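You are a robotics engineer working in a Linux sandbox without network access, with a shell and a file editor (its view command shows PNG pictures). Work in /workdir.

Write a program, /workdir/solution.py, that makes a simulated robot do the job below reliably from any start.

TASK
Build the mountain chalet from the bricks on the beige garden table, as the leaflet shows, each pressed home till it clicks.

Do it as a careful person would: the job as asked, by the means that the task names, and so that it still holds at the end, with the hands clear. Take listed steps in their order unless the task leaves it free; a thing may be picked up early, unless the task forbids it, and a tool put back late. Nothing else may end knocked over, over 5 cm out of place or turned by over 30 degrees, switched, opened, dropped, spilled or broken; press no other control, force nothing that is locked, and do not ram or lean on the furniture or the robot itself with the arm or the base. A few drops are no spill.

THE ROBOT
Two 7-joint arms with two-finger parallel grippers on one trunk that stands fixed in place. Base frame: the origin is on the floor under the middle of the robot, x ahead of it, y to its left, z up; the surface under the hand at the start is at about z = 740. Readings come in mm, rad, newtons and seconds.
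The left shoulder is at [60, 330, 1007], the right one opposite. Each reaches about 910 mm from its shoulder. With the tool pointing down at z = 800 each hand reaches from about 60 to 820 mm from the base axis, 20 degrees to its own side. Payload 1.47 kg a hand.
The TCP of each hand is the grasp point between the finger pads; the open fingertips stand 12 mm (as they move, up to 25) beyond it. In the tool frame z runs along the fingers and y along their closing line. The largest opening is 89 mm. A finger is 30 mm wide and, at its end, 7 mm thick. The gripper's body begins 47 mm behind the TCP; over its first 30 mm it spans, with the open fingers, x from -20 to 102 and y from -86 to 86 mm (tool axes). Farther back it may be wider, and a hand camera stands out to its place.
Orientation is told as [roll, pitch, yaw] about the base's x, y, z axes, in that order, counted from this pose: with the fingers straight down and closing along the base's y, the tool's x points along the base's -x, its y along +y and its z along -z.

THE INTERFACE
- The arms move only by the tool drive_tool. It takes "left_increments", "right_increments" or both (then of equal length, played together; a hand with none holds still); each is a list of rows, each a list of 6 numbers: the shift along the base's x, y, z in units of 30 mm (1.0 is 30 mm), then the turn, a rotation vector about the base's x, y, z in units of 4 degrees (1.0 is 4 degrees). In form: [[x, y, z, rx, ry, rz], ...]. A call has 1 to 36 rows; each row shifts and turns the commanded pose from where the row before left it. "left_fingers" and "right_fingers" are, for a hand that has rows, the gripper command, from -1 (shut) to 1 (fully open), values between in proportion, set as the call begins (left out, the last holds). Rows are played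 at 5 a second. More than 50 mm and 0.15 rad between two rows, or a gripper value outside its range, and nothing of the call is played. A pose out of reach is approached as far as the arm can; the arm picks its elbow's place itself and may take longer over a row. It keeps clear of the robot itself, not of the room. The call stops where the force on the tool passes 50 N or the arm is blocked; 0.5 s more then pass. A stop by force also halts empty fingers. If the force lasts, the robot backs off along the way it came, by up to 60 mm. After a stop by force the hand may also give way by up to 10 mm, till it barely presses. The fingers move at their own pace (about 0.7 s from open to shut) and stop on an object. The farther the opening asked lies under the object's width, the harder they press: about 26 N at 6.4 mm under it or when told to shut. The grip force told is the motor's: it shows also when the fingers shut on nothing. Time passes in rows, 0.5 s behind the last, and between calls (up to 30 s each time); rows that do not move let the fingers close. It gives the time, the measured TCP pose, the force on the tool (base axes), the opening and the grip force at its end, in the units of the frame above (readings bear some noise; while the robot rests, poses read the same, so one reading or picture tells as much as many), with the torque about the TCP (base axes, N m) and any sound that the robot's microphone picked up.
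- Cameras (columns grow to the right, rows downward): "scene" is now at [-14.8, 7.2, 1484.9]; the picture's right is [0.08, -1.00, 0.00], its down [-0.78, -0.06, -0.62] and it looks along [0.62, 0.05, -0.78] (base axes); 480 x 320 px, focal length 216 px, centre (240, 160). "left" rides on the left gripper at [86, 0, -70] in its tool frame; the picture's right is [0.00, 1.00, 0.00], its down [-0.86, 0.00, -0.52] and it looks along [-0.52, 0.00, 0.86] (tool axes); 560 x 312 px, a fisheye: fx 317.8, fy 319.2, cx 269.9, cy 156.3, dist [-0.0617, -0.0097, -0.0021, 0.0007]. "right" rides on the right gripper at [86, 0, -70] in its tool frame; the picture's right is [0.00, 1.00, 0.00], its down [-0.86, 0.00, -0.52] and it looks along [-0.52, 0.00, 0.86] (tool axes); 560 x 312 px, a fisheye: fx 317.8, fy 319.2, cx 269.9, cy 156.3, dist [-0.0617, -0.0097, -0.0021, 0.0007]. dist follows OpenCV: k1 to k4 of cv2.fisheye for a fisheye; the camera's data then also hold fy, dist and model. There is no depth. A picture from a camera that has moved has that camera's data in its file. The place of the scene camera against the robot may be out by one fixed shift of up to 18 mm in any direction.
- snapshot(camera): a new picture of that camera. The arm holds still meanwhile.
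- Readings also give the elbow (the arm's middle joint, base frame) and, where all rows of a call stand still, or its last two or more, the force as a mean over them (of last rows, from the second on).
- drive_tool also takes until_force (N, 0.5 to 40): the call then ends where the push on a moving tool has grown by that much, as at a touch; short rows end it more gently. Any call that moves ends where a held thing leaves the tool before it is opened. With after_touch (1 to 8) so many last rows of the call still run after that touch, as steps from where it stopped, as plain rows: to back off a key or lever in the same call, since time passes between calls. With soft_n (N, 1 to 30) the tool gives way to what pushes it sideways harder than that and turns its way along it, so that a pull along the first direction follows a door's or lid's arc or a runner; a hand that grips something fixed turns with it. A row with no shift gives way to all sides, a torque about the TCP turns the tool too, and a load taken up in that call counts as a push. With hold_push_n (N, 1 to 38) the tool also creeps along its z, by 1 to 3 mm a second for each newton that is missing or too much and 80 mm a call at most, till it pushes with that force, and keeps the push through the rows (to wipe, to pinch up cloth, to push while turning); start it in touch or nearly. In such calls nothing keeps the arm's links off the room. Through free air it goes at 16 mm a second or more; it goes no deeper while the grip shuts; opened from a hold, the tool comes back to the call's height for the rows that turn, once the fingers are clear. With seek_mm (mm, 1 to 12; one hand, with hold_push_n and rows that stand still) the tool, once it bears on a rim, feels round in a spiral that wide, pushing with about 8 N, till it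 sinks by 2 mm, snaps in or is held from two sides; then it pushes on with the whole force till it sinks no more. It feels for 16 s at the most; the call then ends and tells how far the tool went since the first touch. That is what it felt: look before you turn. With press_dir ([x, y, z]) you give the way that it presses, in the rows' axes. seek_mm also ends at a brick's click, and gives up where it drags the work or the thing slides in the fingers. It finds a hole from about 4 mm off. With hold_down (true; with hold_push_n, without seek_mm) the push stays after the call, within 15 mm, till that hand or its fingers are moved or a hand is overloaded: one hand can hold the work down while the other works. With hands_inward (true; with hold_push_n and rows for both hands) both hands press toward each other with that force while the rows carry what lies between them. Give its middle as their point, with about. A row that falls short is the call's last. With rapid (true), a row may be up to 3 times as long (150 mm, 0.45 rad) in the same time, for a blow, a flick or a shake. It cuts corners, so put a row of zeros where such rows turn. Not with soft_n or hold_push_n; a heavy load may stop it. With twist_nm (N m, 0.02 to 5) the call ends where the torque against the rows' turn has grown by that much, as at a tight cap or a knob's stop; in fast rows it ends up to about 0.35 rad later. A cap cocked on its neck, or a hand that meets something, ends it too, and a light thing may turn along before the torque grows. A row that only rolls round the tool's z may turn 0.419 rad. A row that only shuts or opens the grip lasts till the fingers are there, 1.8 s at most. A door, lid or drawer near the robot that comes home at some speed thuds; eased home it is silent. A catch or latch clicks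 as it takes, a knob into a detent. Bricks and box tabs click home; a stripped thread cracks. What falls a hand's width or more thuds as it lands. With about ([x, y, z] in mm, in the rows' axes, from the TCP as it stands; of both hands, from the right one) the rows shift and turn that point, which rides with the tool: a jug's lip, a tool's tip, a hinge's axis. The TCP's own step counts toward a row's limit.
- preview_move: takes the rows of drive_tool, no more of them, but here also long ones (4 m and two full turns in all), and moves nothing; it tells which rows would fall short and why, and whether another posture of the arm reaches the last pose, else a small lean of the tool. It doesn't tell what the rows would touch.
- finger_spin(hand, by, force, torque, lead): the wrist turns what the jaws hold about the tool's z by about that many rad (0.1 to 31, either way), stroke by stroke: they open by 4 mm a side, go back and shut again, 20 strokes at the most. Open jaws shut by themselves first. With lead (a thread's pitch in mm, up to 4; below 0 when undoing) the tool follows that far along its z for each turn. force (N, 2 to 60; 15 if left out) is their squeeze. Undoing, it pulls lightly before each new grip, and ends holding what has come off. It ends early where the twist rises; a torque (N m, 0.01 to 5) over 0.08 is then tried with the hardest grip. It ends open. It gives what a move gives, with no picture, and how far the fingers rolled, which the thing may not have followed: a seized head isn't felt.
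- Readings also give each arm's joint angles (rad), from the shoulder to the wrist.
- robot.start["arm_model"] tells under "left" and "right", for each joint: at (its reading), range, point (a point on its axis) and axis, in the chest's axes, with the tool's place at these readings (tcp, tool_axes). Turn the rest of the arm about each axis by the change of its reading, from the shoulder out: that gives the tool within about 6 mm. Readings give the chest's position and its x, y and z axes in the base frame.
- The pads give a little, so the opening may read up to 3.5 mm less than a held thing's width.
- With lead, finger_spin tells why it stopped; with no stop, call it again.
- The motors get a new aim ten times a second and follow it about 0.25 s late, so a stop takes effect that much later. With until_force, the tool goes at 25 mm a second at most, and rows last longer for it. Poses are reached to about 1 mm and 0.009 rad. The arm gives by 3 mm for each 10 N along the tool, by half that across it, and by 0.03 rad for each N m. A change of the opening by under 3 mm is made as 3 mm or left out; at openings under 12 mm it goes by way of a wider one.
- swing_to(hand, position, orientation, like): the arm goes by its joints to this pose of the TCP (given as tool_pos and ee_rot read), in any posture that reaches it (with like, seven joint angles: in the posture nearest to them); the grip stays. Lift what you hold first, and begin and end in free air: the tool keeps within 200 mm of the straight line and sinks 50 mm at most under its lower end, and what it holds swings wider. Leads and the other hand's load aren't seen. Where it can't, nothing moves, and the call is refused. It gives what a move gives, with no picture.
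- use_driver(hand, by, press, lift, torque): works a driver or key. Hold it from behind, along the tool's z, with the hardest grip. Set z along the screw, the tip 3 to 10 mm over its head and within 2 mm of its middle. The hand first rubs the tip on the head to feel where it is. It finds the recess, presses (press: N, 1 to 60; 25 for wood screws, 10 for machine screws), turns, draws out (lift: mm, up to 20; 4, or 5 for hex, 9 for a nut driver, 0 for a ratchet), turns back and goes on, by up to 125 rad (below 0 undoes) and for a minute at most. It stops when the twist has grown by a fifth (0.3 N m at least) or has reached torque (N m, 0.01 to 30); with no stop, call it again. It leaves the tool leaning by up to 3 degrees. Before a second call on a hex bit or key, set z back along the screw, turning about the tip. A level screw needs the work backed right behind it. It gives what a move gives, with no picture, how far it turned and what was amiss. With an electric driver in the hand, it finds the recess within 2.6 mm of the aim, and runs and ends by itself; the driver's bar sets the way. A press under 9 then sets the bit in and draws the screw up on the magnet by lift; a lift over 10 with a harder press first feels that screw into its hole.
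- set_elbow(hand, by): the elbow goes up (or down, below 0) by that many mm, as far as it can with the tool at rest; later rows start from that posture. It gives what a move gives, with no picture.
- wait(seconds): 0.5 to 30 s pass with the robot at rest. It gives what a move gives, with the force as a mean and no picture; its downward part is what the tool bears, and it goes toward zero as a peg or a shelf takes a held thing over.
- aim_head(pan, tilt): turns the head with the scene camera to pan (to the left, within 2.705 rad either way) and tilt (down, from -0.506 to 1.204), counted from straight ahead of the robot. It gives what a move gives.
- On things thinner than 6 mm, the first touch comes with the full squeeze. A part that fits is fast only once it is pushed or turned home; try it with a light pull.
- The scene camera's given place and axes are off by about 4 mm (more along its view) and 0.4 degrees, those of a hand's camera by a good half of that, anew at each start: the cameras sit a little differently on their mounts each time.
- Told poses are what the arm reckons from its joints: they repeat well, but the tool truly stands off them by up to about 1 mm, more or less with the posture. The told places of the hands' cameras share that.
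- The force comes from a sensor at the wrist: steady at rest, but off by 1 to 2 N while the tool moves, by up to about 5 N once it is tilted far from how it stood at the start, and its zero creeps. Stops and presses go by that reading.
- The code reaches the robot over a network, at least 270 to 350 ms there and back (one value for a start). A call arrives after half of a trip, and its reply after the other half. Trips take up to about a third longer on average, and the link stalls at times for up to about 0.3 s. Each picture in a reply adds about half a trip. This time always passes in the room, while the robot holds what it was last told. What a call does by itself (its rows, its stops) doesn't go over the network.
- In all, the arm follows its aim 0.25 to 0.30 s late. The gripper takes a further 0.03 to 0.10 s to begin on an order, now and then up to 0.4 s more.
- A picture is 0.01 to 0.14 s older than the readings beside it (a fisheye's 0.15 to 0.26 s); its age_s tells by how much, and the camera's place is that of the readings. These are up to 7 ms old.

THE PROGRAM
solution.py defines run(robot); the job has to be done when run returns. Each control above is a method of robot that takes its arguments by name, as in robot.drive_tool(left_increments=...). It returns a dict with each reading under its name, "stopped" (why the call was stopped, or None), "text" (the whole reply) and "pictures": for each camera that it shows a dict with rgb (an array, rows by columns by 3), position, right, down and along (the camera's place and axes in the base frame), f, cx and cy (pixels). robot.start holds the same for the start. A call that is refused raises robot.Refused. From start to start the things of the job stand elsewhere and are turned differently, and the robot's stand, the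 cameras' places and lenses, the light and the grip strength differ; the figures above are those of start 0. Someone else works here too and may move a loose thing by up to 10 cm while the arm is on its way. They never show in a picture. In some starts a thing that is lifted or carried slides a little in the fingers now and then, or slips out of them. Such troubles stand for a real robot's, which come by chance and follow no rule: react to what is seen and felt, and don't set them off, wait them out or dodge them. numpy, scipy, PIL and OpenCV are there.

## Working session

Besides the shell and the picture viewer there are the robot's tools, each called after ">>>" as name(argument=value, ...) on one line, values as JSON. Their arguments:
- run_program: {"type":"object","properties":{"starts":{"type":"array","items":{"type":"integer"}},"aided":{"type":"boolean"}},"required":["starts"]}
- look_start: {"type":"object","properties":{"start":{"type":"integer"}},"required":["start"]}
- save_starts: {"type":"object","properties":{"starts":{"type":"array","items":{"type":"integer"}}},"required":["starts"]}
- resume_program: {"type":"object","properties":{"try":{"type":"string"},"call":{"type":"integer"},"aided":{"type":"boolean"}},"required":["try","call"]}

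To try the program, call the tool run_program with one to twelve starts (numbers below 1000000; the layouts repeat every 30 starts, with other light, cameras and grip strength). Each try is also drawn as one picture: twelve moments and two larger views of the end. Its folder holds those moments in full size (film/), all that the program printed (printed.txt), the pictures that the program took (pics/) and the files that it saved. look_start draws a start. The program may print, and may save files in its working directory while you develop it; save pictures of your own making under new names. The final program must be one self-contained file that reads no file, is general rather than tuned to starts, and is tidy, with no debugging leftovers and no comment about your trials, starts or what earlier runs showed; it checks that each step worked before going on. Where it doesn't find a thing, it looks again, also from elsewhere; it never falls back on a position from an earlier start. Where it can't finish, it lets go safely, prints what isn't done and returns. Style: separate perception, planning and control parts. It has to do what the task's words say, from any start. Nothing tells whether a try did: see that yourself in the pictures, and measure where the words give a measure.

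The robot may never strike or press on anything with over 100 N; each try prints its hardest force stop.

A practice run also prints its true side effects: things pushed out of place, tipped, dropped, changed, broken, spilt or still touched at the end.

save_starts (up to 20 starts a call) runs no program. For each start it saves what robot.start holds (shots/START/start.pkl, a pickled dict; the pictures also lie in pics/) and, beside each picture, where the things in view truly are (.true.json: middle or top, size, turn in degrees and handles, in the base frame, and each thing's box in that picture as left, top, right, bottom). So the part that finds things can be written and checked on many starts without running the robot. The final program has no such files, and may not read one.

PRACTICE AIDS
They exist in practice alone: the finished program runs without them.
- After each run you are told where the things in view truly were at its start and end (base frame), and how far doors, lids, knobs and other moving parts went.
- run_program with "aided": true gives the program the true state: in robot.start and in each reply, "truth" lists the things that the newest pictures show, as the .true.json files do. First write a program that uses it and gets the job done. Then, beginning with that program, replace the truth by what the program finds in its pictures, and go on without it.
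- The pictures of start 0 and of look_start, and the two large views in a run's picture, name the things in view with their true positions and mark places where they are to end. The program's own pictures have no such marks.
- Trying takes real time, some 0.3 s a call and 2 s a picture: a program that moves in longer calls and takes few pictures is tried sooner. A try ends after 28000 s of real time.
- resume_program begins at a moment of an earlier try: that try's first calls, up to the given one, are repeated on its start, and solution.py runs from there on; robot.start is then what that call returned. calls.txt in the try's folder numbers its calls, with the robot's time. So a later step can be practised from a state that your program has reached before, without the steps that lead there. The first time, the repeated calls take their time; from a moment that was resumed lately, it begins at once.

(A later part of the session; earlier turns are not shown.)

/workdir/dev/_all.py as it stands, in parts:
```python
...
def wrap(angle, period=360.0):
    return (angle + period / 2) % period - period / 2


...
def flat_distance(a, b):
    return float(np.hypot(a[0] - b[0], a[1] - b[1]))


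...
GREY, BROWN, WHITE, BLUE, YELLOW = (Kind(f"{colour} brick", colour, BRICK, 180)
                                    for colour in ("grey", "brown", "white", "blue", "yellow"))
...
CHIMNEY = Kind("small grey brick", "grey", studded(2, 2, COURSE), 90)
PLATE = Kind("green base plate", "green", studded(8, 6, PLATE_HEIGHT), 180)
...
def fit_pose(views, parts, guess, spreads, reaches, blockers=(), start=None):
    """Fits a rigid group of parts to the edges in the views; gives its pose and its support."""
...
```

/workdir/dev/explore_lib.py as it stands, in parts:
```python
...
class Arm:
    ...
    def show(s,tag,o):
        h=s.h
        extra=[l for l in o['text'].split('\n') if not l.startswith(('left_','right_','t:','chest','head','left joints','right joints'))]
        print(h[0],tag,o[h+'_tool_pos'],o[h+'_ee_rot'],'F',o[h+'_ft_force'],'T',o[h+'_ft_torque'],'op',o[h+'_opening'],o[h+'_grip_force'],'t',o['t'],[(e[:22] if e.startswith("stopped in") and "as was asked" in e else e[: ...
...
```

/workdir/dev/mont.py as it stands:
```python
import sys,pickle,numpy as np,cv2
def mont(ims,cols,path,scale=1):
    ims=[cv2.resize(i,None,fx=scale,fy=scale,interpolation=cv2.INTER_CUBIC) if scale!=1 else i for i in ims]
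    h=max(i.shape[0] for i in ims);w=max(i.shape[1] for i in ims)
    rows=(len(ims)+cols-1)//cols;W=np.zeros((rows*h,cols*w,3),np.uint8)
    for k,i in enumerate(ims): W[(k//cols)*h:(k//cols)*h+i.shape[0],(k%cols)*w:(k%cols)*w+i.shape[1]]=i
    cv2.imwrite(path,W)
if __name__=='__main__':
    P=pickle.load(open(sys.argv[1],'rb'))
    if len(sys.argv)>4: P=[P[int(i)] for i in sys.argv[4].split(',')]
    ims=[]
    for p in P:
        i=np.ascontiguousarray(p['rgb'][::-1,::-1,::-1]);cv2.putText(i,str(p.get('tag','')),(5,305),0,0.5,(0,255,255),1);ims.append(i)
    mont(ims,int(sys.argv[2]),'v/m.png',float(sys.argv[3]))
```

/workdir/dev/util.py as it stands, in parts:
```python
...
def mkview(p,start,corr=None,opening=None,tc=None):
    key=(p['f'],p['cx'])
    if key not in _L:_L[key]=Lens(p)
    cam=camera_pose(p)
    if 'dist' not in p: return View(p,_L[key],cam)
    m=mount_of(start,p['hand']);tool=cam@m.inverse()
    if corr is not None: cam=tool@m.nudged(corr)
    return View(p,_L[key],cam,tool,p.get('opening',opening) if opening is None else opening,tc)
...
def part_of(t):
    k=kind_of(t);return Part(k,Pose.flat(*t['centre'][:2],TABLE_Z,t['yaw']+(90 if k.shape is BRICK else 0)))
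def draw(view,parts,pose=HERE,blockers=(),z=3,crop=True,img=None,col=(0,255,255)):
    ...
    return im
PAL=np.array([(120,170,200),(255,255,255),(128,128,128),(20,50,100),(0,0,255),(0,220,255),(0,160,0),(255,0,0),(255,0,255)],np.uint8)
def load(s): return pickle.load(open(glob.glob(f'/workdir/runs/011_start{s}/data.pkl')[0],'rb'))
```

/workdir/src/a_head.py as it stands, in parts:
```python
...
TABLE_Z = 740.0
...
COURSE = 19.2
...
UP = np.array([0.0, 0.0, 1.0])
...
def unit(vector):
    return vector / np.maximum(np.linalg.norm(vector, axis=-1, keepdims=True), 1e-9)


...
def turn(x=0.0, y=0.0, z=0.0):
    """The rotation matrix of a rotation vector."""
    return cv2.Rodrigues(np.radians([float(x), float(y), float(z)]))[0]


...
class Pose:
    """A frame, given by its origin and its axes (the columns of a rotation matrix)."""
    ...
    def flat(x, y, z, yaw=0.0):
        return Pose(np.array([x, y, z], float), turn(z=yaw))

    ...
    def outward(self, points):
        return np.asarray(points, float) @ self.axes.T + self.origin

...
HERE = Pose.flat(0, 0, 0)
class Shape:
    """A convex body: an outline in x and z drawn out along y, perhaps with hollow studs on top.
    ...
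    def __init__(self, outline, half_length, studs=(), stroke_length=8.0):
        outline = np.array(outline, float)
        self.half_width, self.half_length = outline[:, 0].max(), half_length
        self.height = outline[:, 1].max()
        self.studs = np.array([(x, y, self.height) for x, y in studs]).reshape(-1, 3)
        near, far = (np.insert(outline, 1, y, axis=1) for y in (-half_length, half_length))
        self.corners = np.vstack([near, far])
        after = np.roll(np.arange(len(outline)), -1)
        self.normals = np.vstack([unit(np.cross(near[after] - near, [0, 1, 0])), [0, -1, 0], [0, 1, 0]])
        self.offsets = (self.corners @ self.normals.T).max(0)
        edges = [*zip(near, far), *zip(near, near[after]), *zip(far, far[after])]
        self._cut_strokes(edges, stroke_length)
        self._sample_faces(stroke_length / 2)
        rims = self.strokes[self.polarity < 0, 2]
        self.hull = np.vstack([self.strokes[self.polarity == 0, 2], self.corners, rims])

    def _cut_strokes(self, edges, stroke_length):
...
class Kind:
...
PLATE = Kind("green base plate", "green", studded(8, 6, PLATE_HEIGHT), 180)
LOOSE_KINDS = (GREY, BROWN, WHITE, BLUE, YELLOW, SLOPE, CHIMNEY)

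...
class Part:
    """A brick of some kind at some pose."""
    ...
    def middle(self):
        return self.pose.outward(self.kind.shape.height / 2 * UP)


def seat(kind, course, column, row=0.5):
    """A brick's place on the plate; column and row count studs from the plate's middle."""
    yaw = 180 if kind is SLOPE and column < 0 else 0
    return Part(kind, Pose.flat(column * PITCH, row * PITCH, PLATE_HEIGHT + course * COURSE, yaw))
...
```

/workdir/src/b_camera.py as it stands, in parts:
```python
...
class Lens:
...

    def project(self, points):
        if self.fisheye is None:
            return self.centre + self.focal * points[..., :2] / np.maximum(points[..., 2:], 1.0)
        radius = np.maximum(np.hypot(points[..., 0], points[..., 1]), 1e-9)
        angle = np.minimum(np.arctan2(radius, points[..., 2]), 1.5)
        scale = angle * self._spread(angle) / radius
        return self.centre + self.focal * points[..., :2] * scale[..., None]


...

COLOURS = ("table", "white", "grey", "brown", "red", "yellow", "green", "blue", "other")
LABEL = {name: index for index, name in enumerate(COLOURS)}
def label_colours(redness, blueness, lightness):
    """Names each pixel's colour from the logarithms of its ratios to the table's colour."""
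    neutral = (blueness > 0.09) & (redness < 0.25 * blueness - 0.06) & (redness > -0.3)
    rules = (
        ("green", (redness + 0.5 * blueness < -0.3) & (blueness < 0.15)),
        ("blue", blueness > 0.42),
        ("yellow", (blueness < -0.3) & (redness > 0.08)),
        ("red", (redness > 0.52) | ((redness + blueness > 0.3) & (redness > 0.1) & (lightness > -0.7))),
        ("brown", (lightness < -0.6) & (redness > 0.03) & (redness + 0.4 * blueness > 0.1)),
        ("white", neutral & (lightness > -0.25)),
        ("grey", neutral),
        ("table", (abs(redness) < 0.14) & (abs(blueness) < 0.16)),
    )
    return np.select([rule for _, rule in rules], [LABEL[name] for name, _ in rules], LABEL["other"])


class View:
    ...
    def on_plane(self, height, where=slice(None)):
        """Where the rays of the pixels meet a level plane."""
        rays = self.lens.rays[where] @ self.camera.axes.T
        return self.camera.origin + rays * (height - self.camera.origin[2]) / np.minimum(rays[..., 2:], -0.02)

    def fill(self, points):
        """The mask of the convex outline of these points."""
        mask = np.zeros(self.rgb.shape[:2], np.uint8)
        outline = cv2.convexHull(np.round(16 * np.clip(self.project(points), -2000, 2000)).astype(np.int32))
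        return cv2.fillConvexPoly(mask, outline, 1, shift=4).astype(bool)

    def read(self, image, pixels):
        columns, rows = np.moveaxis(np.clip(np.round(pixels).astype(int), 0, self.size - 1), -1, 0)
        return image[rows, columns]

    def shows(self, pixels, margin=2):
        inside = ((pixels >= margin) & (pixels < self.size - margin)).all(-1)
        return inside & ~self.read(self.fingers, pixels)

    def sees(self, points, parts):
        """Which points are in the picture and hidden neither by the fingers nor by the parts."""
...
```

View /workdir/v/m.png

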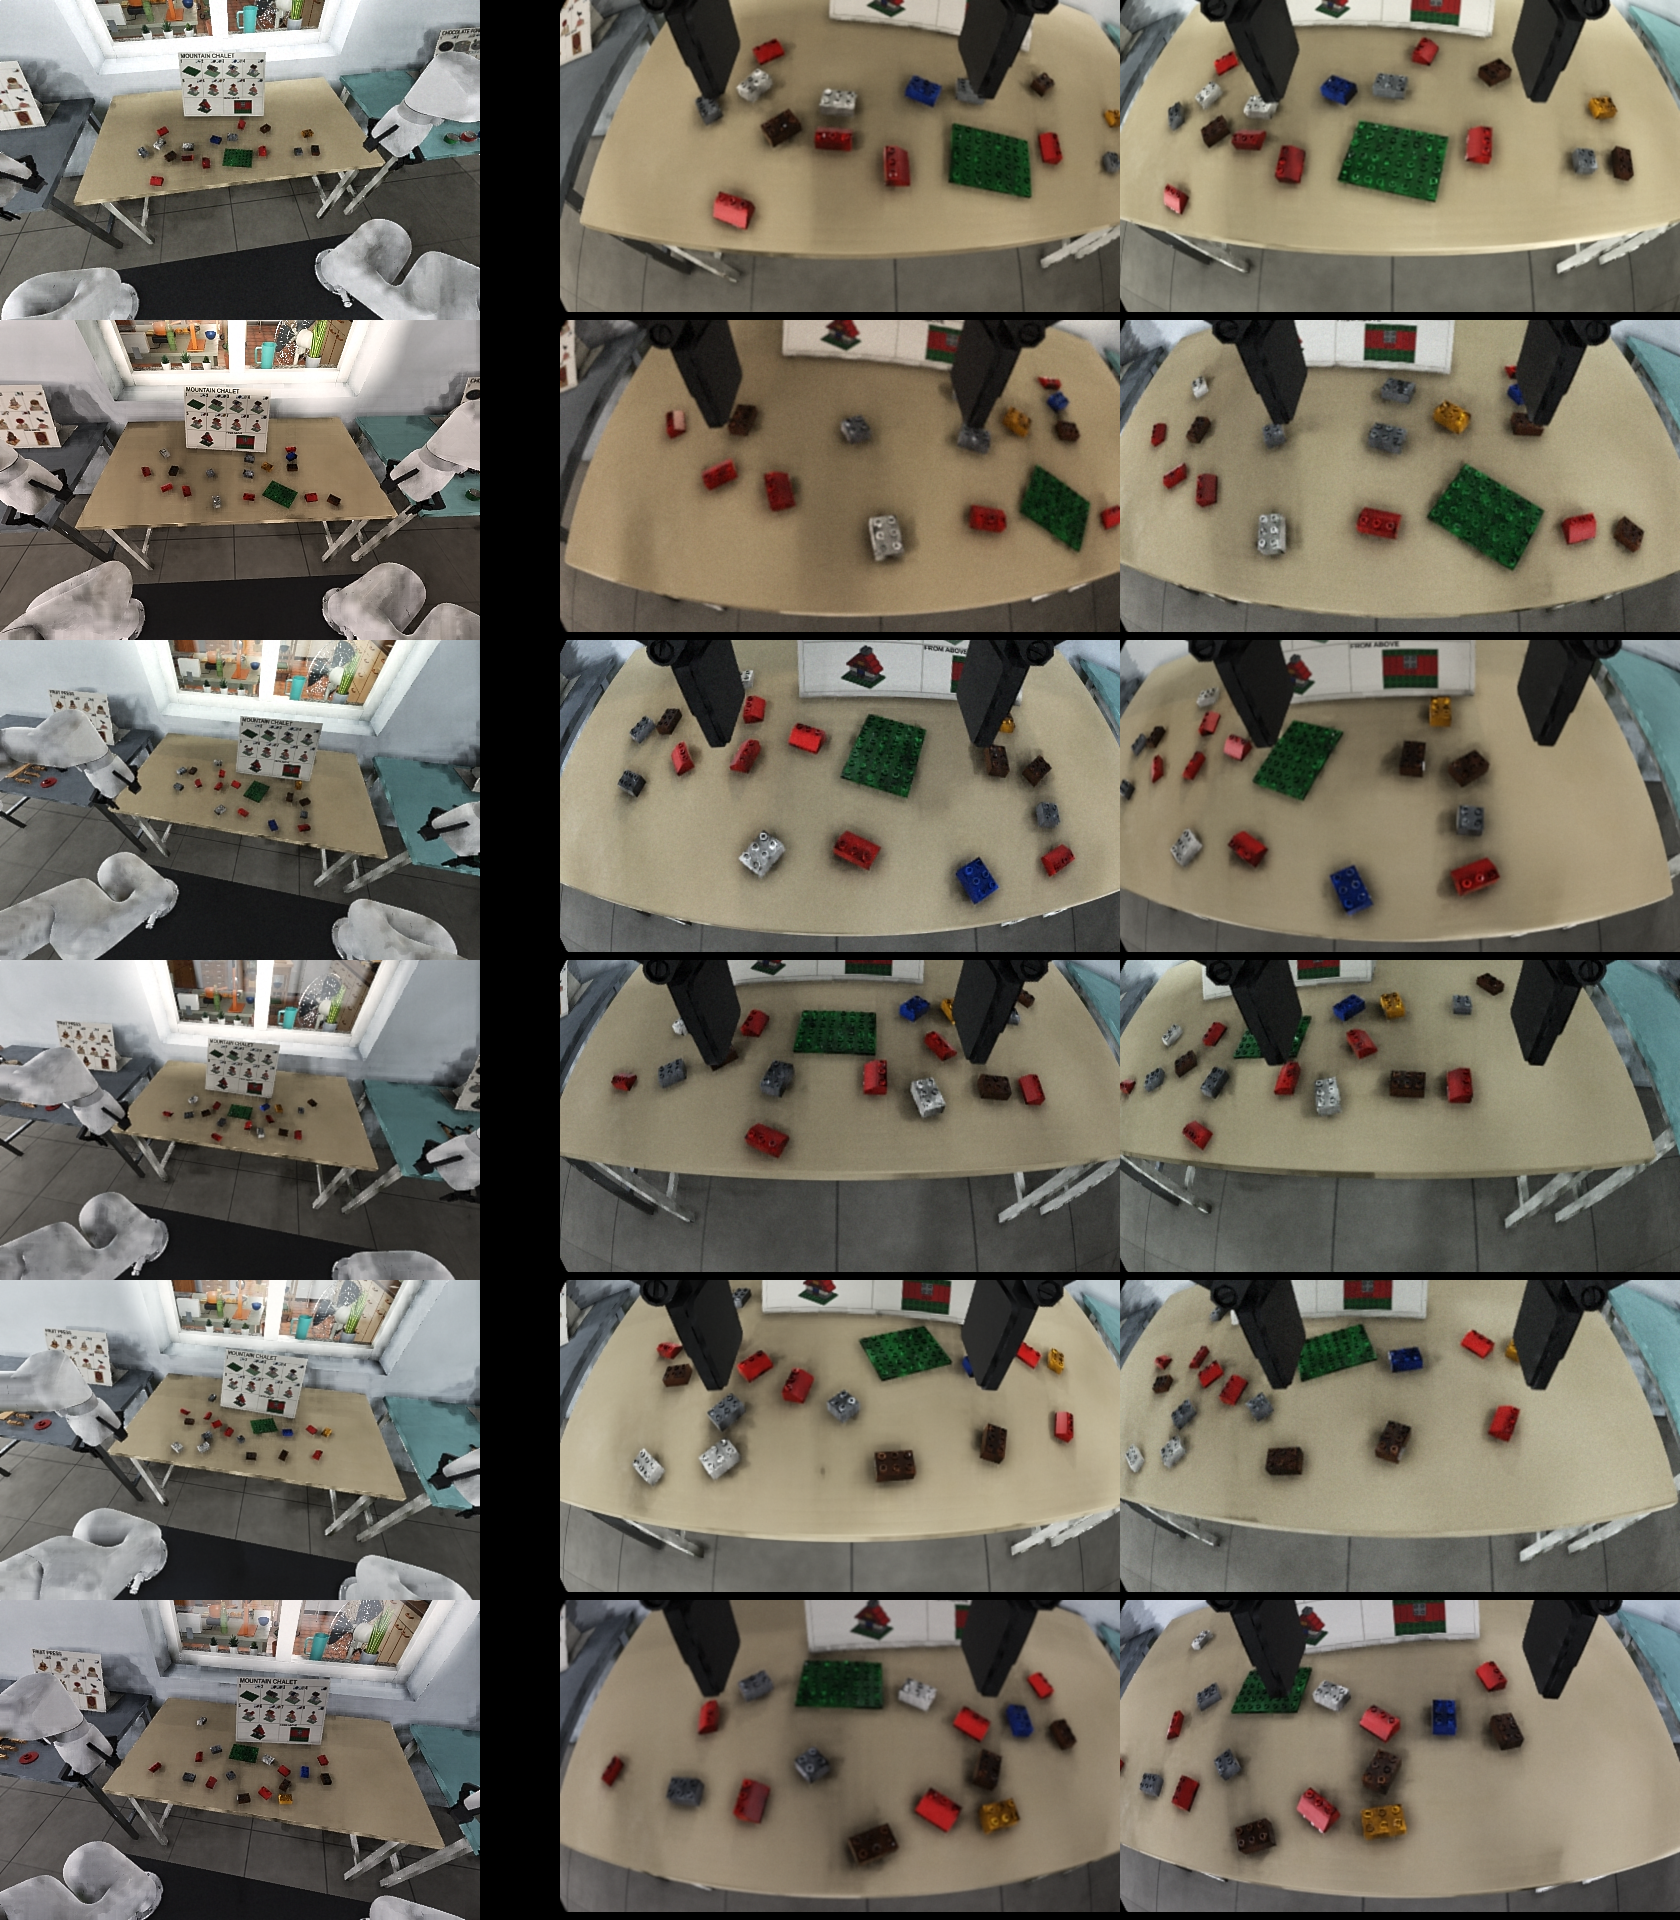

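```bash
cd /workdir && python3 - <<'E'
s=open('src/a_head.py').read()
s=s.replace('''        rims = self.strokes[self.polarity < 0, 2]
        self.hull = np.vstack([self.strokes[self.polarity == 0, 2], self.corners, rims])
''','''        self.hull = np.vstack([self.corners, self.strokes[self.polarity < 0, 2]])
        wire = np.vstack([self.corners, self.strokes[self.polarity == 0, 2]])
        self.wire = wire - 1.5 * (wire @ self.normals.T > self.offsets - 1e-6) @ self.normals
''')
s=s.replace('''        self.half_width, self.half_length = outline[:, 0].max(), half_length
''','')
s=s.replace('''LOOSE_KINDS =''','''LEAFLET = Kind("leaflet", "white", Shape([(0, 0), (158, 285), (316, 0)], 210, stroke_length=60), 360)
LOOSE_KINDS =''')
s=s.replace('''        return self.pose.outward(self.kind.shape.height / 2 * UP)
''','''        return self.pose.outward(self.kind.shape.height / 2 * UP)

    @property
    def hull(self):
        return self.pose.outward(self.kind.shape.hull)
''')
open('src/a_head.py','w').write(s)
E
cat > src/d_find.py <<'E'


def grid(*axes):
    return np.stack(np.meshgrid(*axes, indexing="ij"), -1).reshape(-1, len(axes))


def level_shifts(reach, step):
    steps = np.arange(-reach, reach + 1e-6, step)
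    shifts = grid(steps, steps, [0.0])
    return shifts[np.linalg.norm(shifts, axis=1) <= reach + step / 2]


def grown(mask, pixels):
    return ndimage.binary_dilation(mask, iterations=pixels)


class Table:
    """The table top's outline and the leaflet that stands on it, as the survey shows them."""
    CELL = 5.0
    XS, YS = np.arange(200, 1300, CELL), np.arange(-900, 900, CELL)

    def __init__(self, views):
        cells = grid(self.XS, self.YS, [TABLE_Z])
        bare, pale = np.zeros((2, len(cells)))
        for view in views:
            pixels = view.project(cells)
            seen = view.shows(pixels) / np.linalg.norm(cells - view.camera.origin, axis=1) ** 2
            bare += seen * view.read(view.coloured("table"), pixels)
            pale += seen * view.read(view.coloured("white"), pixels)
        bareness = ((bare - pale) / (bare + pale + 1e-9)).reshape(len(self.XS), -1)
        regions, _ = ndimage.label(ndimage.binary_opening(bareness > 0.3, iterations=3))
        top = regions.ravel() == np.bincount(regions.ravel())[1:].argmax() + 1
        self.outline = cv2.convexHull(cells[top, :2].astype(np.float32))[:, 0]
        self.leaflet = self._find_leaflet(bareness.astype(np.float32))

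    def _find_leaflet(self, bareness):
        """The leaflet's foot is a pale strip of its width, with bare table in front and beside."""
        half = LEAFLET.shape.corners[:, 1].max()
        steps = np.arange(-60, 61) * self.CELL
        best = (-np.inf, None)
        for yaw in range(-40, 41, 2):
            depth, side, _ = abs_y(grid(steps, steps, [0.0]) @ turn(z=yaw)).T
            foot = (depth > 0) & (depth < 45)
            front = (depth < 0) & (depth > -30) & (side < half)
            pattern = 1.0 * front - foot * (side < half) + 2.0 * foot * (side > half) * (side < half + 60)
            scores = cv2.filter2D(bareness, -1, pattern.reshape(len(steps), -1), borderType=cv2.BORDER_CONSTANT)
            row, column = np.unravel_index(scores.argmax(), scores.shape)
            if scores[row, column] > best[0]:
                best = scores[row, column], Pose.flat(self.XS[row], self.YS[column], TABLE_Z, yaw)
        return Part(LEAFLET, best[1])

    def margin(self, points):
        """How far inside of the table's edge the points lie."""
        sides = unit(np.roll(self.outline, -1, axis=0) - self.outline)
        inward = sides[:, ::-1] * (-1, 1)
        return (np.asarray(points)[..., :2] @ inward.T - (self.outline * inward).sum(1)).min(-1)

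    def open_top(self, view):
        """The pixels of a view in which things on the table can show."""
        leaflet = view.fill(self.leaflet.pose.outward(LEAFLET.shape.faces))
        return (self.margin(view.on_plane(TABLE_Z)) > 5) & ~grown(leaflet, 5) & ~view.fingers


def abs_y(points):
    return np.column_stack([points[:, 0], abs(points[:, 1]), points[:, 2]])


def sweep(view, clouds, centre, shifts, yaws):
    """Scores each yaw and shift of some clouds of points by the evidence that they fall on.

    A cloud is a pair of an evidence picture and of points, counted from the centre.
    """
    origins = view.camera.inward(centre + shifts)[:, None].astype(np.float32)
    scores = np.zeros((len(yaws), len(shifts)))
    for evidence, points in clouds:
        framed = np.pad(evidence[1:-1, 1:-1], 1)
        for row, yaw in enumerate(yaws):
            arms = (points @ turn(z=yaw).T @ view.camera.axes).astype(np.float32)
            scores[row] += view.read(framed, view.lens.project(origins + arms)).sum(1)
    return scores / max(1, sum(len(points) for _, points in clouds))


@dataclass(frozen=True, eq=False)
class Sighting:
    part: Part
    merit: float
    distance: float
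    lightness: float


def guess_bricks(view, evidence, colour, spot):
    """The likeliest poses, for each kind of this colour, of a brick that lies about the spot."""
    shifts = level_shifts(21, 3)
    for kind in (kind for kind in LOOSE_KINDS if kind.colour == colour):
        yaws = np.arange(0, kind.symmetry, 15)
        scores = sweep(view, [(evidence, kind.shape.wire)], spot, shifts, yaws)
        best = scores.max(1)
        peaks = np.flatnonzero((best >= np.roll(best, 1)) & (best >= np.roll(best, -1)) & (best > 0.4))
        for row in sorted(peaks, key=lambda row: -best[row])[:3]:
            shift = shifts[scores[row] > best[row] - 0.02].mean(0)
            yield Part(kind, Pose(spot + shift, turn(z=yaws[row])))


def judge_brick(view, guess, mask, usable, blockers):
    """Fits a guessed brick to the picture's edges and rates how well it explains its blob."""
    body = [Part(guess.kind, HERE)]
    pose, support = fit_pose([view], body, guess.pose, (5, 5, 0, 0, 0, 12), (4, 2.5, 1.5, 1), blockers)
    part = Part(guess.kind, pose)
    inside = view.fill(part.hull)
    ring = view.fill(part.middle + 1.45 * (part.hull - part.middle)) & ~inside & usable
    shown = view.sees(pose.outward(part.kind.shape.wire), blockers).mean()
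    inside &= usable
    if shown < 0.6 or not inside.any() or not ring.any():
        return Sighting(part, 0.0, np.inf, 0.0)
    overlap = (mask & inside).sum() / (inside.sum() + (mask & ring).sum())
    around = ring & view.coloured("table")
    backdrop = np.percentile(view.lightness[around], 75) if around.any() else 0.0
    lightness = float(np.percentile(view.lightness[inside], 60) - backdrop)
    distance = float(np.linalg.norm(part.middle - view.camera.origin)) / shown ** 2
    return Sighting(part, overlap + support, distance, lightness)


def find_bricks(view, usable, blockers):
    """All loose bricks that show in the usable pixels of a view."""
    ground = view.on_plane(TABLE_Z + COURSE / 2)
    scale = view.lens.focal[0] / np.linalg.norm(ground - view.camera.origin, axis=-1)
    sightings = []
    for colour in ("red", "blue", "yellow", "brown", "grey"):
        mask = view.coloured(colour) & usable
        untried = ndimage.binary_fill_holes(ndimage.binary_closing(mask))
        while True:
            depth = cv2.distanceTransform(untried.astype(np.uint8), cv2.DIST_L2, 3) / scale
            if depth.max() < 7:
                break
            seed = np.unravel_index(depth.argmax(), depth.shape)
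            spot = np.append(ground[seed][:2], TABLE_Z)
            fits = [judge_brick(view, guess, mask, usable, blockers)
                    for guess in guess_bricks(view, view.evidence(mask, usable), colour, spot)]
            best = max(fits, key=lambda fit: fit.merit, default=None)
            if best and best.merit > 0.5:
                sightings.append(best)
                explained = grown(view.fill(best.part.hull), 2)
                mask &= ~explained
                untried &= ~explained
            untried &= np.linalg.norm(ground - ground[seed], axis=-1) > 18
    return sightings
E
python3 - <<'E'
s=open('/workdir/src/b_camera.py').read()
s=s.replace('''    def project(self, points):
        return self.lens.project(self.camera.inward(points))
''','''    def coloured(self, colour):
        """The pixels of a colour. White and grey count as one: only whole bricks tell them apart."""
        return self.labels == LABEL["grey" if colour == "white" else colour]

    def evidence(self, mask, usable):
        """For a thing in this mask: 1 on it, -1 on the bare table, and 0 where it may be hidden."""
        return np.where(mask, 1.0, np.where(self.coloured("table"), -1.0, -0.2)) * usable

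    def project(self, points):
        return self.lens.project(self.camera.inward(points))
''')
s=s.replace('''        ("white", neutral & (lightness > -0.25)),
''','').replace('COLOURS = ("table", "white", "grey"','COLOURS = ("table", "grey"')
open('/workdir/src/b_camera.py','w').write(s)
s=open('/workdir/dev/util.py').read()
s=s.replace("(120,170,200),(255,255,255),(128,128,128)","(120,170,200),(128,128,128)")
open('/workdir/dev/util.py','w').write(s)
E
cat > dev/t6.py <<'E'
from util import *
ims=[];T={}
for s in (31,33,35,37,54,56):
    D=load(s);vs=[mkview(D['pics'][i],D['start']) for i in range(5)]
    t0=time.time();tb=Table(vs);T[s]=tb;pl=[part_of(t) for t in D['things'] if 'plate' in t['name']][-1]
    print(s,tb.leaflet.pose.origin,tb.leaflet.pose.yaw,'plate in leaflet',tb.leaflet.pose.inward(pl.pose.origin),len(tb.outline),tb.margin(pl.pose.origin),time.time()-t0,
      'nearest brick',min(LEAFLET.shape.distance(tb.leaflet.pose.inward(part_of(t).hull)).min() for t in D['things']))
    for v in (vs[0],vs[2]):
        im=draw(v,[Part(LEAFLET,HERE)],tb.leaflet.pose,z=1,crop=False,col=(0,0,255))
        cs,_=cv2.findContours(tb.open_top(v).astype(np.uint8),cv2.RETR_LIST,cv2.CHAIN_APPROX_NONE);cv2.drawContours(im,cs,-1,(0,255,0),1)
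        ims.append(im if v is vs[0] else im[::-1,::-1])
mont(ims,4,'/workdir/v/m.png',0.85)
E
cd dev && python3 t6.py
```

```text
31 [850. -60. 740.] -8.0 plate in leaflet [-289.8   -72.03    0.  ] 14 128.0 0.25641441345214844 nearest brick 47.28357358099766
33 [800.  30. 740.] -6.000000000000001 plate in leaflet [-268.19 -270.52    0.  ] 20 130.0 0.27425456047058105 nearest brick 39.881046353618
35 [755. -15. 740.] 2.0 plate in leaflet [-119.41   76.21    0.  ] 19 258.0 0.24210190773010254 nearest brick 19.131604854010835
37 [875. 175. 740.] -2.0 plate in leaflet [-154.3   -51.42    0.  ] 16 249.0 0.29034876823425293 nearest brick 56.13794878069964
54 [830.  70. 740.] -4.0 plate in leaflet [-99.12 -59.06   0.  ] 18 307.0 0.2987391948699951 nearest brick 25.688895946988094
56 [790. -30. 740.] 6.000000000000001 plate in leaflet [-85.24 164.81   0.  ] 18 313.0 0.3115103244781494 nearest brick 24.429857274382794
```

View /workdir/v/m.png

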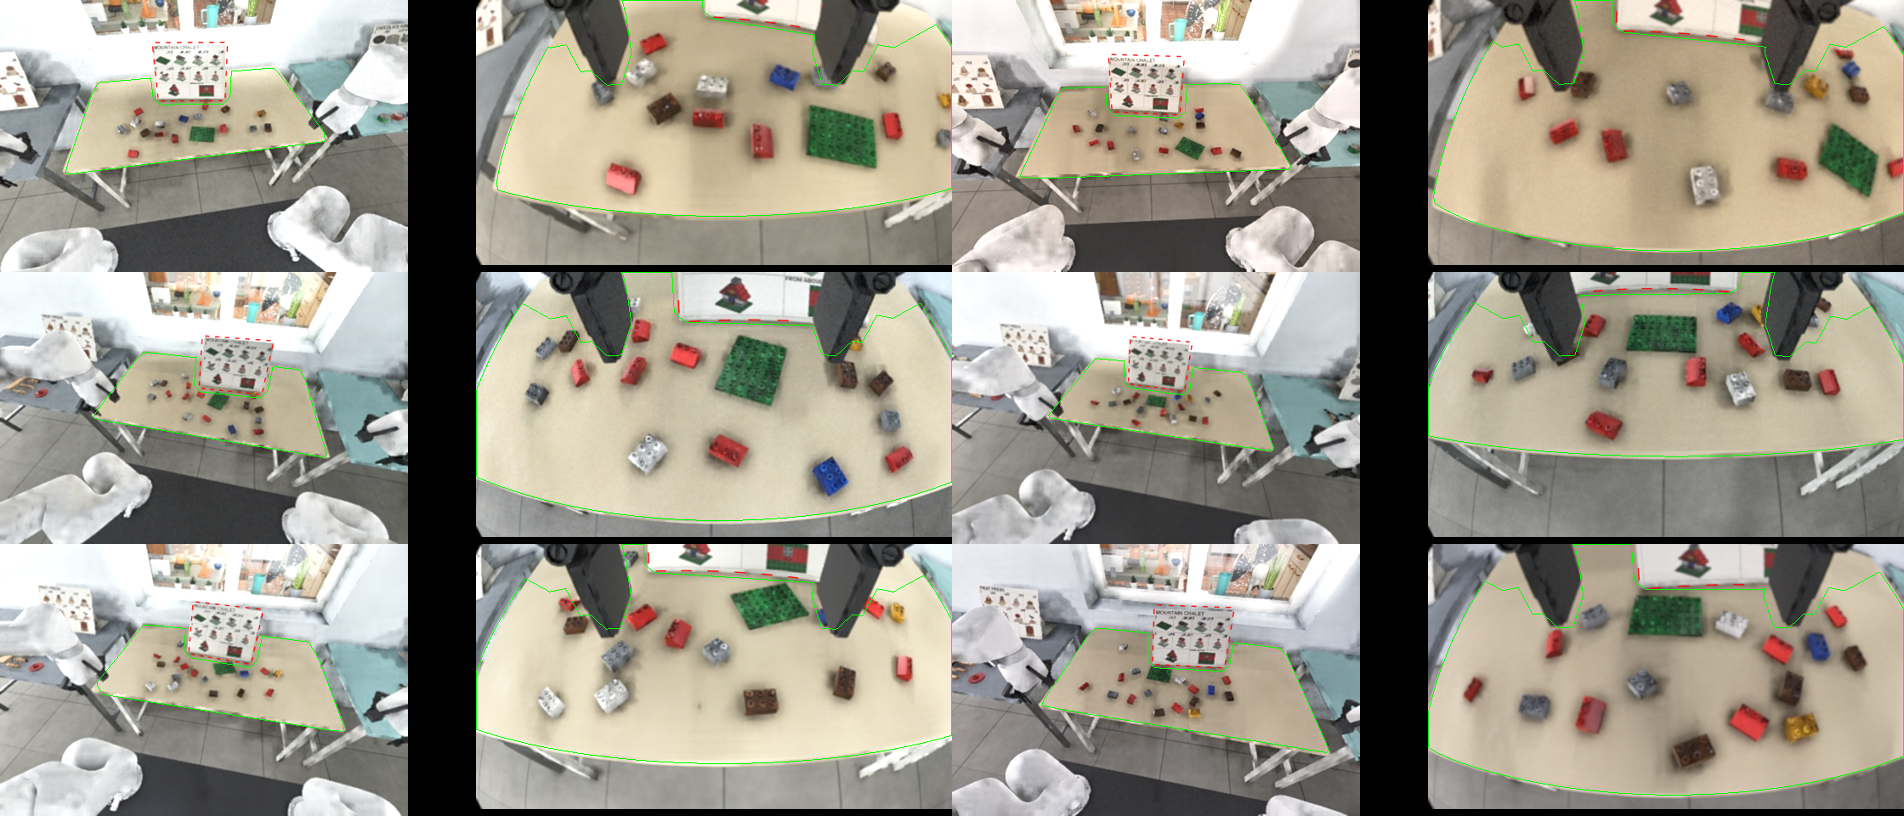

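```bash
cd /workdir && cat > dev/t7.py <<'E'
from util import *
C=pickle.load(open('calib.pkl','rb'))
rows=[]
for s in map(int,sys.argv[1:]):
    D=load(s);vs=[mkview(D['pics'][i],D['start']) for i in range(5)];tb=Table(vs)
    tr=[part_of(t) for t in D['things']];pl=[p for p in tr if p.kind is PLATE][0]
    tc={D['pics'][i]['hand']:vs[i].table_colour for i in (2,4)}
    for i in range(1,len(D['pics'])):
        p=D['pics'][i];v=mkview(p,D['start'],C[s][1][:6] if p['hand']==C[s][0] and s!=54 else None,tc=tc[p['hand']])
        t0=time.time();us=tb.open_top(v)&~grown(v.fill(pl.hull),2)
        S=find_bricks(v,us,[pl]);dt=time.time()-t0
        out=[]
        for q in S:
            n=min(tr,key=lambda t:flat_distance(t.pose.origin,q.part.pose.origin));d=flat_distance(n.pose.origin,q.part.pose.origin)
            dy=wrap(q.part.pose.yaw-n.pose.yaw,n.kind.symmetry);ok=q.part.kind is n.kind or (n.kind is WHITE and q.part.kind is GREY)
            rows.append((s,i,p['tag'],q.part.kind.name,n.kind.name if d<25 else None,d,dy,q.merit,q.distance,q.lightness,ok))
            if not(d>25 and q.part.kind is CHIMNEY) and (not ok or d>(9 if p['tag']=='survey' else 5.5) or abs(dy)>8): out.append(f"{q.part.kind.name}/{n.kind.name} d{d:.0f} y{dy:.0f} m{q.merit:.2f} r{q.distance:.0f}")
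        miss=[t.kind.name for t in tr if t.kind is not PLATE and v.read(us,v.project(t.hull)).mean()>0.85 and v.shows(v.project(t.hull)).mean()>0.85 and not any(flat_distance(t.pose.origin,q.part.pose.origin)<15 for q in S)]
        if out or miss or i==1: print(s,i,p['tag'],len(S),f'{dt:.1f}s',out,'MISS' if miss else '',miss)
pickle.dump(rows,open(f'rows{sys.argv[1]}.pkl','wb'))
E
cd dev && (python3 t7.py 31 33 35 > o1.txt & python3 t7.py 37 54 56 > o2.txt; wait; cat o1.txt o2.txt | cut -c1-330)
```

```text
31 1 survey 8 0.4s []  []
31 2 survey 12 0.5s ['grey brick/brown brick d66 y-77 m1.15 r1619'] MISS ['brown brick']
31 3 survey 9 0.3s ['red sloped brick/red sloped brick d7 y176 m1.15 r589', 'brown brick/brown brick d8 y-16 m0.94 r529']  []
31 4 survey 16 0.6s ['red sloped brick/red sloped brick d15 y-84 m1.21 r671', 'brown brick/brown brick d9 y-18 m0.85 r528', 'small grey brick/grey brick d3 y88 m1.09 r641']  []
31 5 plate 12 0.5s ['red sloped brick/red sloped brick d16 y-171 m1.17 r676', 'brown brick/brown brick d7 y-86 m1.01 r713', 'grey brick/red sloped brick d367 y147 m0.97 r825']  []
31 6 plate 6 0.3s ['small grey brick/white brick d7 y1 m1.38 r304', 'grey brick/red sloped brick d345 y146 m0.93 r1055']  []
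31 10 plate 4 0.2s ['red sloped brick/red sloped brick d14 y176 m1.09 r591']  []
31 11 plate 4 0.2s ['small grey brick/grey brick d8 y90 m1.53 r463']  []
31 15 close 7 0.3s ['blue brick/blue brick d6 y0 m1.59 r323', 'yellow brick/yellow brick d23 y-6 m1.09 r749', 'small grey brick/grey brick d11 y86 m1.35 r396'] MISS ['brown brick', 'yellow brick']
31 16 close 7 0.3s ['small grey brick/white brick d9 y0 m1.52 r330', 'grey brick/grey brick d6 y-1 m1.54 r526']  []
31 17 close 4 0.2s ['brown brick/brown brick d7 y-2 m0.94 r562']  []
31 19 close 9 0.4s ['red sloped brick/red sloped brick d25 y-36 m1.31 r1509', 'grey brick/white brick d14 y5 m1.27 r477', 'small grey brick/white brick d19 y-10 m0.97 r608', 'grey brick/brown brick d412 y-34 m0.89 r494', 'grey brick/grey brick d26 y25 m1.00 r1212'] MISS ['white brick']
31 20 close 7 0.3s ['grey brick/yellow brick d455 y7 m0.75 r720', 'grey brick/yellow brick d437 y36 m0.82 r1267']  []
33 1 survey 4 0.2s [] MISS ['brown brick']
33 2 survey 13 0.5s ['red sloped brick/red sloped brick d3 y-172 m0.85 r556', 'brown brick/brown brick d4 y17 m0.83 r620', 'grey brick/grey brick d1 y-12 m1.05 r485']  []
33 3 survey 8 0.3s ['blue brick/blue brick d11 y19 m1.06 r768', 'brown brick/brown brick d13 y90 m0.84 r489']  []
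33 4 survey 14 0.5s ['brown brick/brown brick d9 y18 m1.09 r869', 'small grey brick/white brick d1 y-87 m1.27 r722']  []
33 6 plate 5 0.2s ['red sloped brick/red sloped brick d9 y18 m1.02 r379', 'brown brick/brown brick d11 y-90 m1.18 r662']  []
33 8 plate 3 0.2s ['brown brick/brown brick d15 y2 m1.17 r607']  []
33 9 plate 5 0.2s ['grey brick/white brick d10 y-1 m1.27 r354', 'grey brick/grey brick d9 y2 m1.35 r656']  []
33 11 plate 3 0.2s ['blue brick/blue brick d6 y14 m1.15 r658', 'small grey brick/grey brick d6 y-89 m1.65 r601']  []
33 12 close 4 0.2s ['red sloped brick/red sloped brick d7 y1 m1.33 r691']  []
33 13 close 4 0.2s ['red sloped brick/red sloped brick d10 y-25 m1.01 r1144', 'small grey brick/grey brick d3 y-89 m1.22 r449']  []
33 15 close 4 0.2s ['red sloped brick/red sloped brick d4 y-180 m1.12 r337', 'brown brick/brown brick d8 y84 m0.75 r258', 'small grey brick/white brick d16 y90 m1.54 r435']  []
33 16 close 3 0.1s ['small grey brick/white brick d4 y64 m0.89 r1198']  []
33 17 close 6 0.3s ['red sloped brick/red sloped brick d13 y87 m0.82 r1704', 'grey brick/white brick d10 y3 m1.10 r595']  []
33 19 close 7 0.3s ['small grey brick/grey brick d7 y89 m1.44 r271', 'small grey brick/white brick d10 y80 m1.07 r498']  []
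33 21 close 8 0.4s ['brown brick/brown brick d9 y28 m0.94 r521', 'grey brick/red sloped brick d162 y108 m0.69 r745']  []
35 1 survey 9 0.4s ['brown brick/brown brick d2 y9 m1.04 r536']  []
35 2 survey 13 0.5s ['brown brick/brown brick d10 y26 m0.85 r616', 'small grey brick/grey brick d10 y-89 m1.35 r565'] MISS ['brown brick']
35 3 survey 5 0.2s ['grey brick/yellow brick d153 y-0 m0.93 r1478'] MISS ['brown brick']
35 4 survey 16 0.7s ['red sloped brick/red sloped brick d7 y8 m1.27 r642', 'brown brick/brown brick d16 y-21 m0.82 r759', 'small grey brick/white brick d13 y-6 m1.14 r989', 'small grey brick/grey brick d10 y-31 m1.03 r794', 'small grey brick/grey brick d23 y20 m1.18 r1767'] MISS ['grey brick', 'brown brick', 'brown brick']
35 5 plate 8 0.3s ['red sloped brick/red sloped brick d17 y-168 m1.01 r855', 'brown brick/brown brick d13 y-83 m0.97 r493', 'grey brick/grey brick d7 y1 m1.22 r537']  []
35 6 plate 4 0.2s ['brown brick/brown brick d6 y-52 m0.93 r619', 'brown brick/brown brick d12 y86 m0.80 r461']  []
35 7 plate 4 0.2s ['red sloped brick/red sloped brick d13 y-27 m0.89 r700']  []
35 8 plate 7 0.3s ['red sloped brick/red sloped brick d9 y149 m1.03 r433', 'red sloped brick/red sloped brick d8 y-5 m1.11 r408', 'red sloped brick/red sloped brick d19 y73 m1.25 r866', 'small grey brick/white brick d4 y2 m1.50 r349']  []
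35 9 plate 5 0.3s ['small grey brick/white brick d13 y0 m1.34 r308']  []
35 10 plate 4 0.2s ['small grey brick/white brick d5 y-2 m1.63 r285']  []
35 11 plate 3 0.2s ['blue brick/blue brick d11 y-89 m1.45 r764', 'brown brick/brown brick d4 y-37 m1.10 r817']  []
35 12 close 4 0.2s ['red sloped brick/red sloped brick d11 y131 m1.00 r683']  []
35 14 close 6 0.3s ['brown brick/brown brick d16 y-4 m1.18 r593', 'small grey brick/white brick d4 y14 m1.05 r309']  []
35 15 close 4 0.2s [] MISS ['brown brick']
35 16 close 8 0.3s ['red sloped brick/red sloped brick d7 y-1 m1.67 r477', 'grey brick/white brick d12 y-2 m1.27 r488', 'grey brick/grey brick d152 y2 m0.66 r1335']  []
35 17 close 3 0.2s [] MISS ['brown brick']
35 20 close 5 0.3s ['red sloped brick/red sloped brick d6 y-0 m1.59 r704', 'brown brick/brown brick d21 y-81 m0.73 r659', 'small grey brick/grey brick d12 y-44 m0.90 r1580'] MISS ['brown brick']
37 1 survey 9 0.4s []  []
37 3 survey 9 0.3s ['brown brick/brown brick d6 y-14 m0.96 r1723']  []
37 4 survey 16 0.6s ['red sloped brick/red sloped brick d13 y12 m1.12 r1342', 'brown brick/brown brick d6 y-11 m0.97 r439', 'brown brick/brown brick d2 y-8 m1.08 r642', 'brown brick/brown brick d9 y-84 m0.81 r645', 'small grey brick/grey brick d4 y-72 m1.06 r546']  []
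37 6 plate 5 0.2s ['red sloped brick/red sloped brick d2 y118 m0.88 r320', 'grey brick/grey brick d7 y4 m1.09 r372']  []
37 8 plate 4 0.2s [] MISS ['brown brick']
37 9 plate 7 0.3s ['red sloped brick/red sloped brick d12 y129 m0.94 r815']  []
37 10 plate 5 0.3s ['red sloped brick/red sloped brick d9 y156 m0.96 r305']  []
37 13 close 9 0.4s ['red sloped brick/red sloped brick d11 y73 m1.05 r868', 'brown brick/brown brick d6 y-9 m1.09 r592', 'grey brick/white brick d4 y-74 m1.08 r493']  []
37 18 close 6 0.3s ['red sloped brick/red sloped brick d5 y-172 m1.12 r1059']  []
54 1 survey 13 0.5s ['small grey brick/red sloped brick d18 y-64 m0.86 r1450', 'grey brick/red sloped brick d311 y21 m0.75 r617', 'grey brick/red sloped brick d283 y24 m0.74 r653']  []
54 2 survey 13 0.6s ['red sloped brick/red sloped brick d12 y-89 m1.11 r630', 'red sloped brick/red sloped brick d1 y11 m1.26 r1358']  []
54 4 survey 14 0.6s ['red sloped brick/red sloped brick d10 y-3 m1.25 r775', 'brown brick/brown brick d6 y-18 m0.82 r708', 'small grey brick/white brick d5 y-0 m1.09 r552', 'small grey brick/grey brick d11 y-0 m1.01 r583', 'small grey brick/white brick d6 y-90 m1.30 r640', 'grey brick/red sloped brick d265 y114 m1.01 r1643'] MIS
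54 5 plate 7 0.3s ['red sloped brick/red sloped brick d10 y-171 m1.08 r516']  []
54 7 plate 3 0.2s ['small grey brick/white brick d6 y-43 m1.28 r1069']  []
54 9 plate 5 0.3s ['brown brick/brown brick d6 y22 m0.99 r466']  []
54 10 plate 4 0.2s ['brown brick/brown brick d9 y3 m1.15 r609']  []
54 12 close 8 0.4s ['brown brick/brown brick d10 y-51 m0.78 r480', 'small grey brick/grey brick d10 y2 m1.50 r372']  []
54 13 close 2 0.1s ['small grey brick/white brick d6 y1 m1.73 r381']  []
54 14 close 8 0.4s ['yellow brick/yellow brick d5 y16 m0.95 r675']  []
54 15 close 7 0.3s ['red sloped brick/red sloped brick d5 y-168 m1.28 r617', 'blue brick/blue brick d7 y5 m1.24 r1256']  []
54 16 close 8 0.4s ['red sloped brick/red sloped brick d29 y179 m1.14 r875', 'yellow brick/yellow brick d6 y16 m1.03 r1734', 'small grey brick/white brick d11 y-9 m1.24 r444']  []
54 17 close 3 0.2s ['red sloped brick/red sloped brick d10 y-179 m1.12 r423']  []
54 18 close 4 0.2s ['yellow brick/yellow brick d9 y-1 m1.30 r364']  []
56 1 survey 6 0.3s []  []
56 2 survey 15 0.5s ['brown brick/brown brick d11 y-28 m0.82 r563']  []
56 3 survey 5 0.3s ['red sloped brick/red sloped brick d2 y-9 m1.20 r515'] MISS ['brown brick']
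56 4 survey 14 0.5s ['small grey brick/grey brick d2 y3 m1.34 r584']  []
56 6 plate 4 0.2s ['small grey brick/white brick d7 y89 m1.51 r354']  []
56 8 plate 5 0.3s ['brown brick/brown brick d10 y25 m0.86 r321']  []
56 9 plate 5 0.3s ['blue brick/blue brick d8 y-9 m1.00 r529', 'brown brick/brown brick d11 y82 m0.88 r438']  []
56 10 plate 6 0.2s ['red sloped brick/red sloped brick d11 y3 m1.26 r506', 'brown brick/brown brick d10 y89 m0.79 r358']  []
56 11 plate 2 0.2s ['small grey brick/white brick d6 y-90 m1.43 r529']  []
56 12 close 4 0.2s ['red sloped brick/red sloped brick d14 y-86 m1.29 r685', 'grey brick/grey brick d8 y-3 m1.24 r733']  []
56 14 close 5 0.3s ['small grey brick/grey brick d8 y-0 m1.71 r403']  []
56 15 close 7 0.4s ['red sloped brick/red sloped brick d14 y11 m1.22 r586', 'small grey brick/white brick d5 y75 m1.21 r898', 'grey brick/green base plate d96 y-80 m1.02 r231']  []
56 19 close 5 0.2s ['small grey brick/white brick d6 y-90 m1.52 r308']  []
```

```bash
cd /workdir && cat > dev/t8.py <<'E'
from util import *
ims=[]
for s,i in ((31,2),(35,2),(35,15),(35,17),(37,8),(56,8),(56,10),(33,15),(37,4),(54,12)):
    D=load(s);v=mkview(D['pics'][i],D['start'])
    n=0
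    for t in D['things']:
        p=part_of(t)
        if p.kind is BROWN and v.shows(v.project(p.hull)).mean()>0.9 and n<1:
            c=v.project(p.middle);n+=1;r=int(45*318/np.linalg.norm(p.middle-v.camera.origin))
            sl=np.s_[max(0,int(c[1])-r):int(c[1])+r,max(0,int(c[0])-r):int(c[0])+r]
            a=(255*np.clip(v.rgb/200,0,1)**0.6).astype(np.uint8)[...,::-1][sl];b=PAL[v.labels][sl]
            ims+=[cv2.resize(x,(180,180),interpolation=cv2.INTER_NEAREST)[::-1,::-1] for x in(a,b)]
            m=ndimage.binary_erosion(v.fill(p.hull),iterations=3);print(s,i,np.percentile(v.rgb[m],(10,50,90),axis=0).round().tolist(),v.table_colour)
mont(ims,10,'/workdir/v/m.png',1)
E
cd dev && python3 t8.py
```

```text
31 2 [[24.0, 16.0, 9.0], [30.0, 19.0, 12.0], [46.0, 29.0, 20.0]] [143.93 127.57  96.36]
35 2 [[28.0, 21.0, 17.0], [38.0, 29.0, 25.0], [56.0, 42.0, 34.0]] [146.49 138.15 113.92]
35 15 [[31.0, 19.0, 12.0], [46.0, 30.0, 21.0], [63.0, 56.0, 54.0]] [128.53 121.28  99.95]
35 17 [[16.0, 9.0, 5.0], [24.0, 15.0, 9.0], [59.0, 45.0, 35.0]] [138.93 127.1  100.94]
37 8 [[16.0, 11.0, 7.0], [44.0, 37.0, 35.0], [79.0, 73.0, 73.0]] [114.02 106.08  87.05]
56 8 [[16.0, 9.0, 6.0], [26.0, 18.0, 13.0], [53.0, 45.0, 43.0]] [110.8   98.43  81.28]
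56 10 [[18.0, 11.0, 6.0], [28.0, 19.0, 14.0], [58.0, 49.0, 46.0]] [116.21 103.44  85.98]
33 15 [[26.0, 16.0, 10.0], [37.0, 23.0, 17.0], [71.0, 53.0, 40.0]] [117.84  99.87  74.  ]
37 4 [[24.0, 17.0, 11.0], [33.0, 22.0, 15.0], [41.0, 31.0, 25.0]] [146.88 141.95 115.59]
54 12 [[27.0, 21.0, 14.0], [52.0, 35.0, 24.0], [73.0, 57.0, 52.0]] [165.86 153.54 124.6 ]
```

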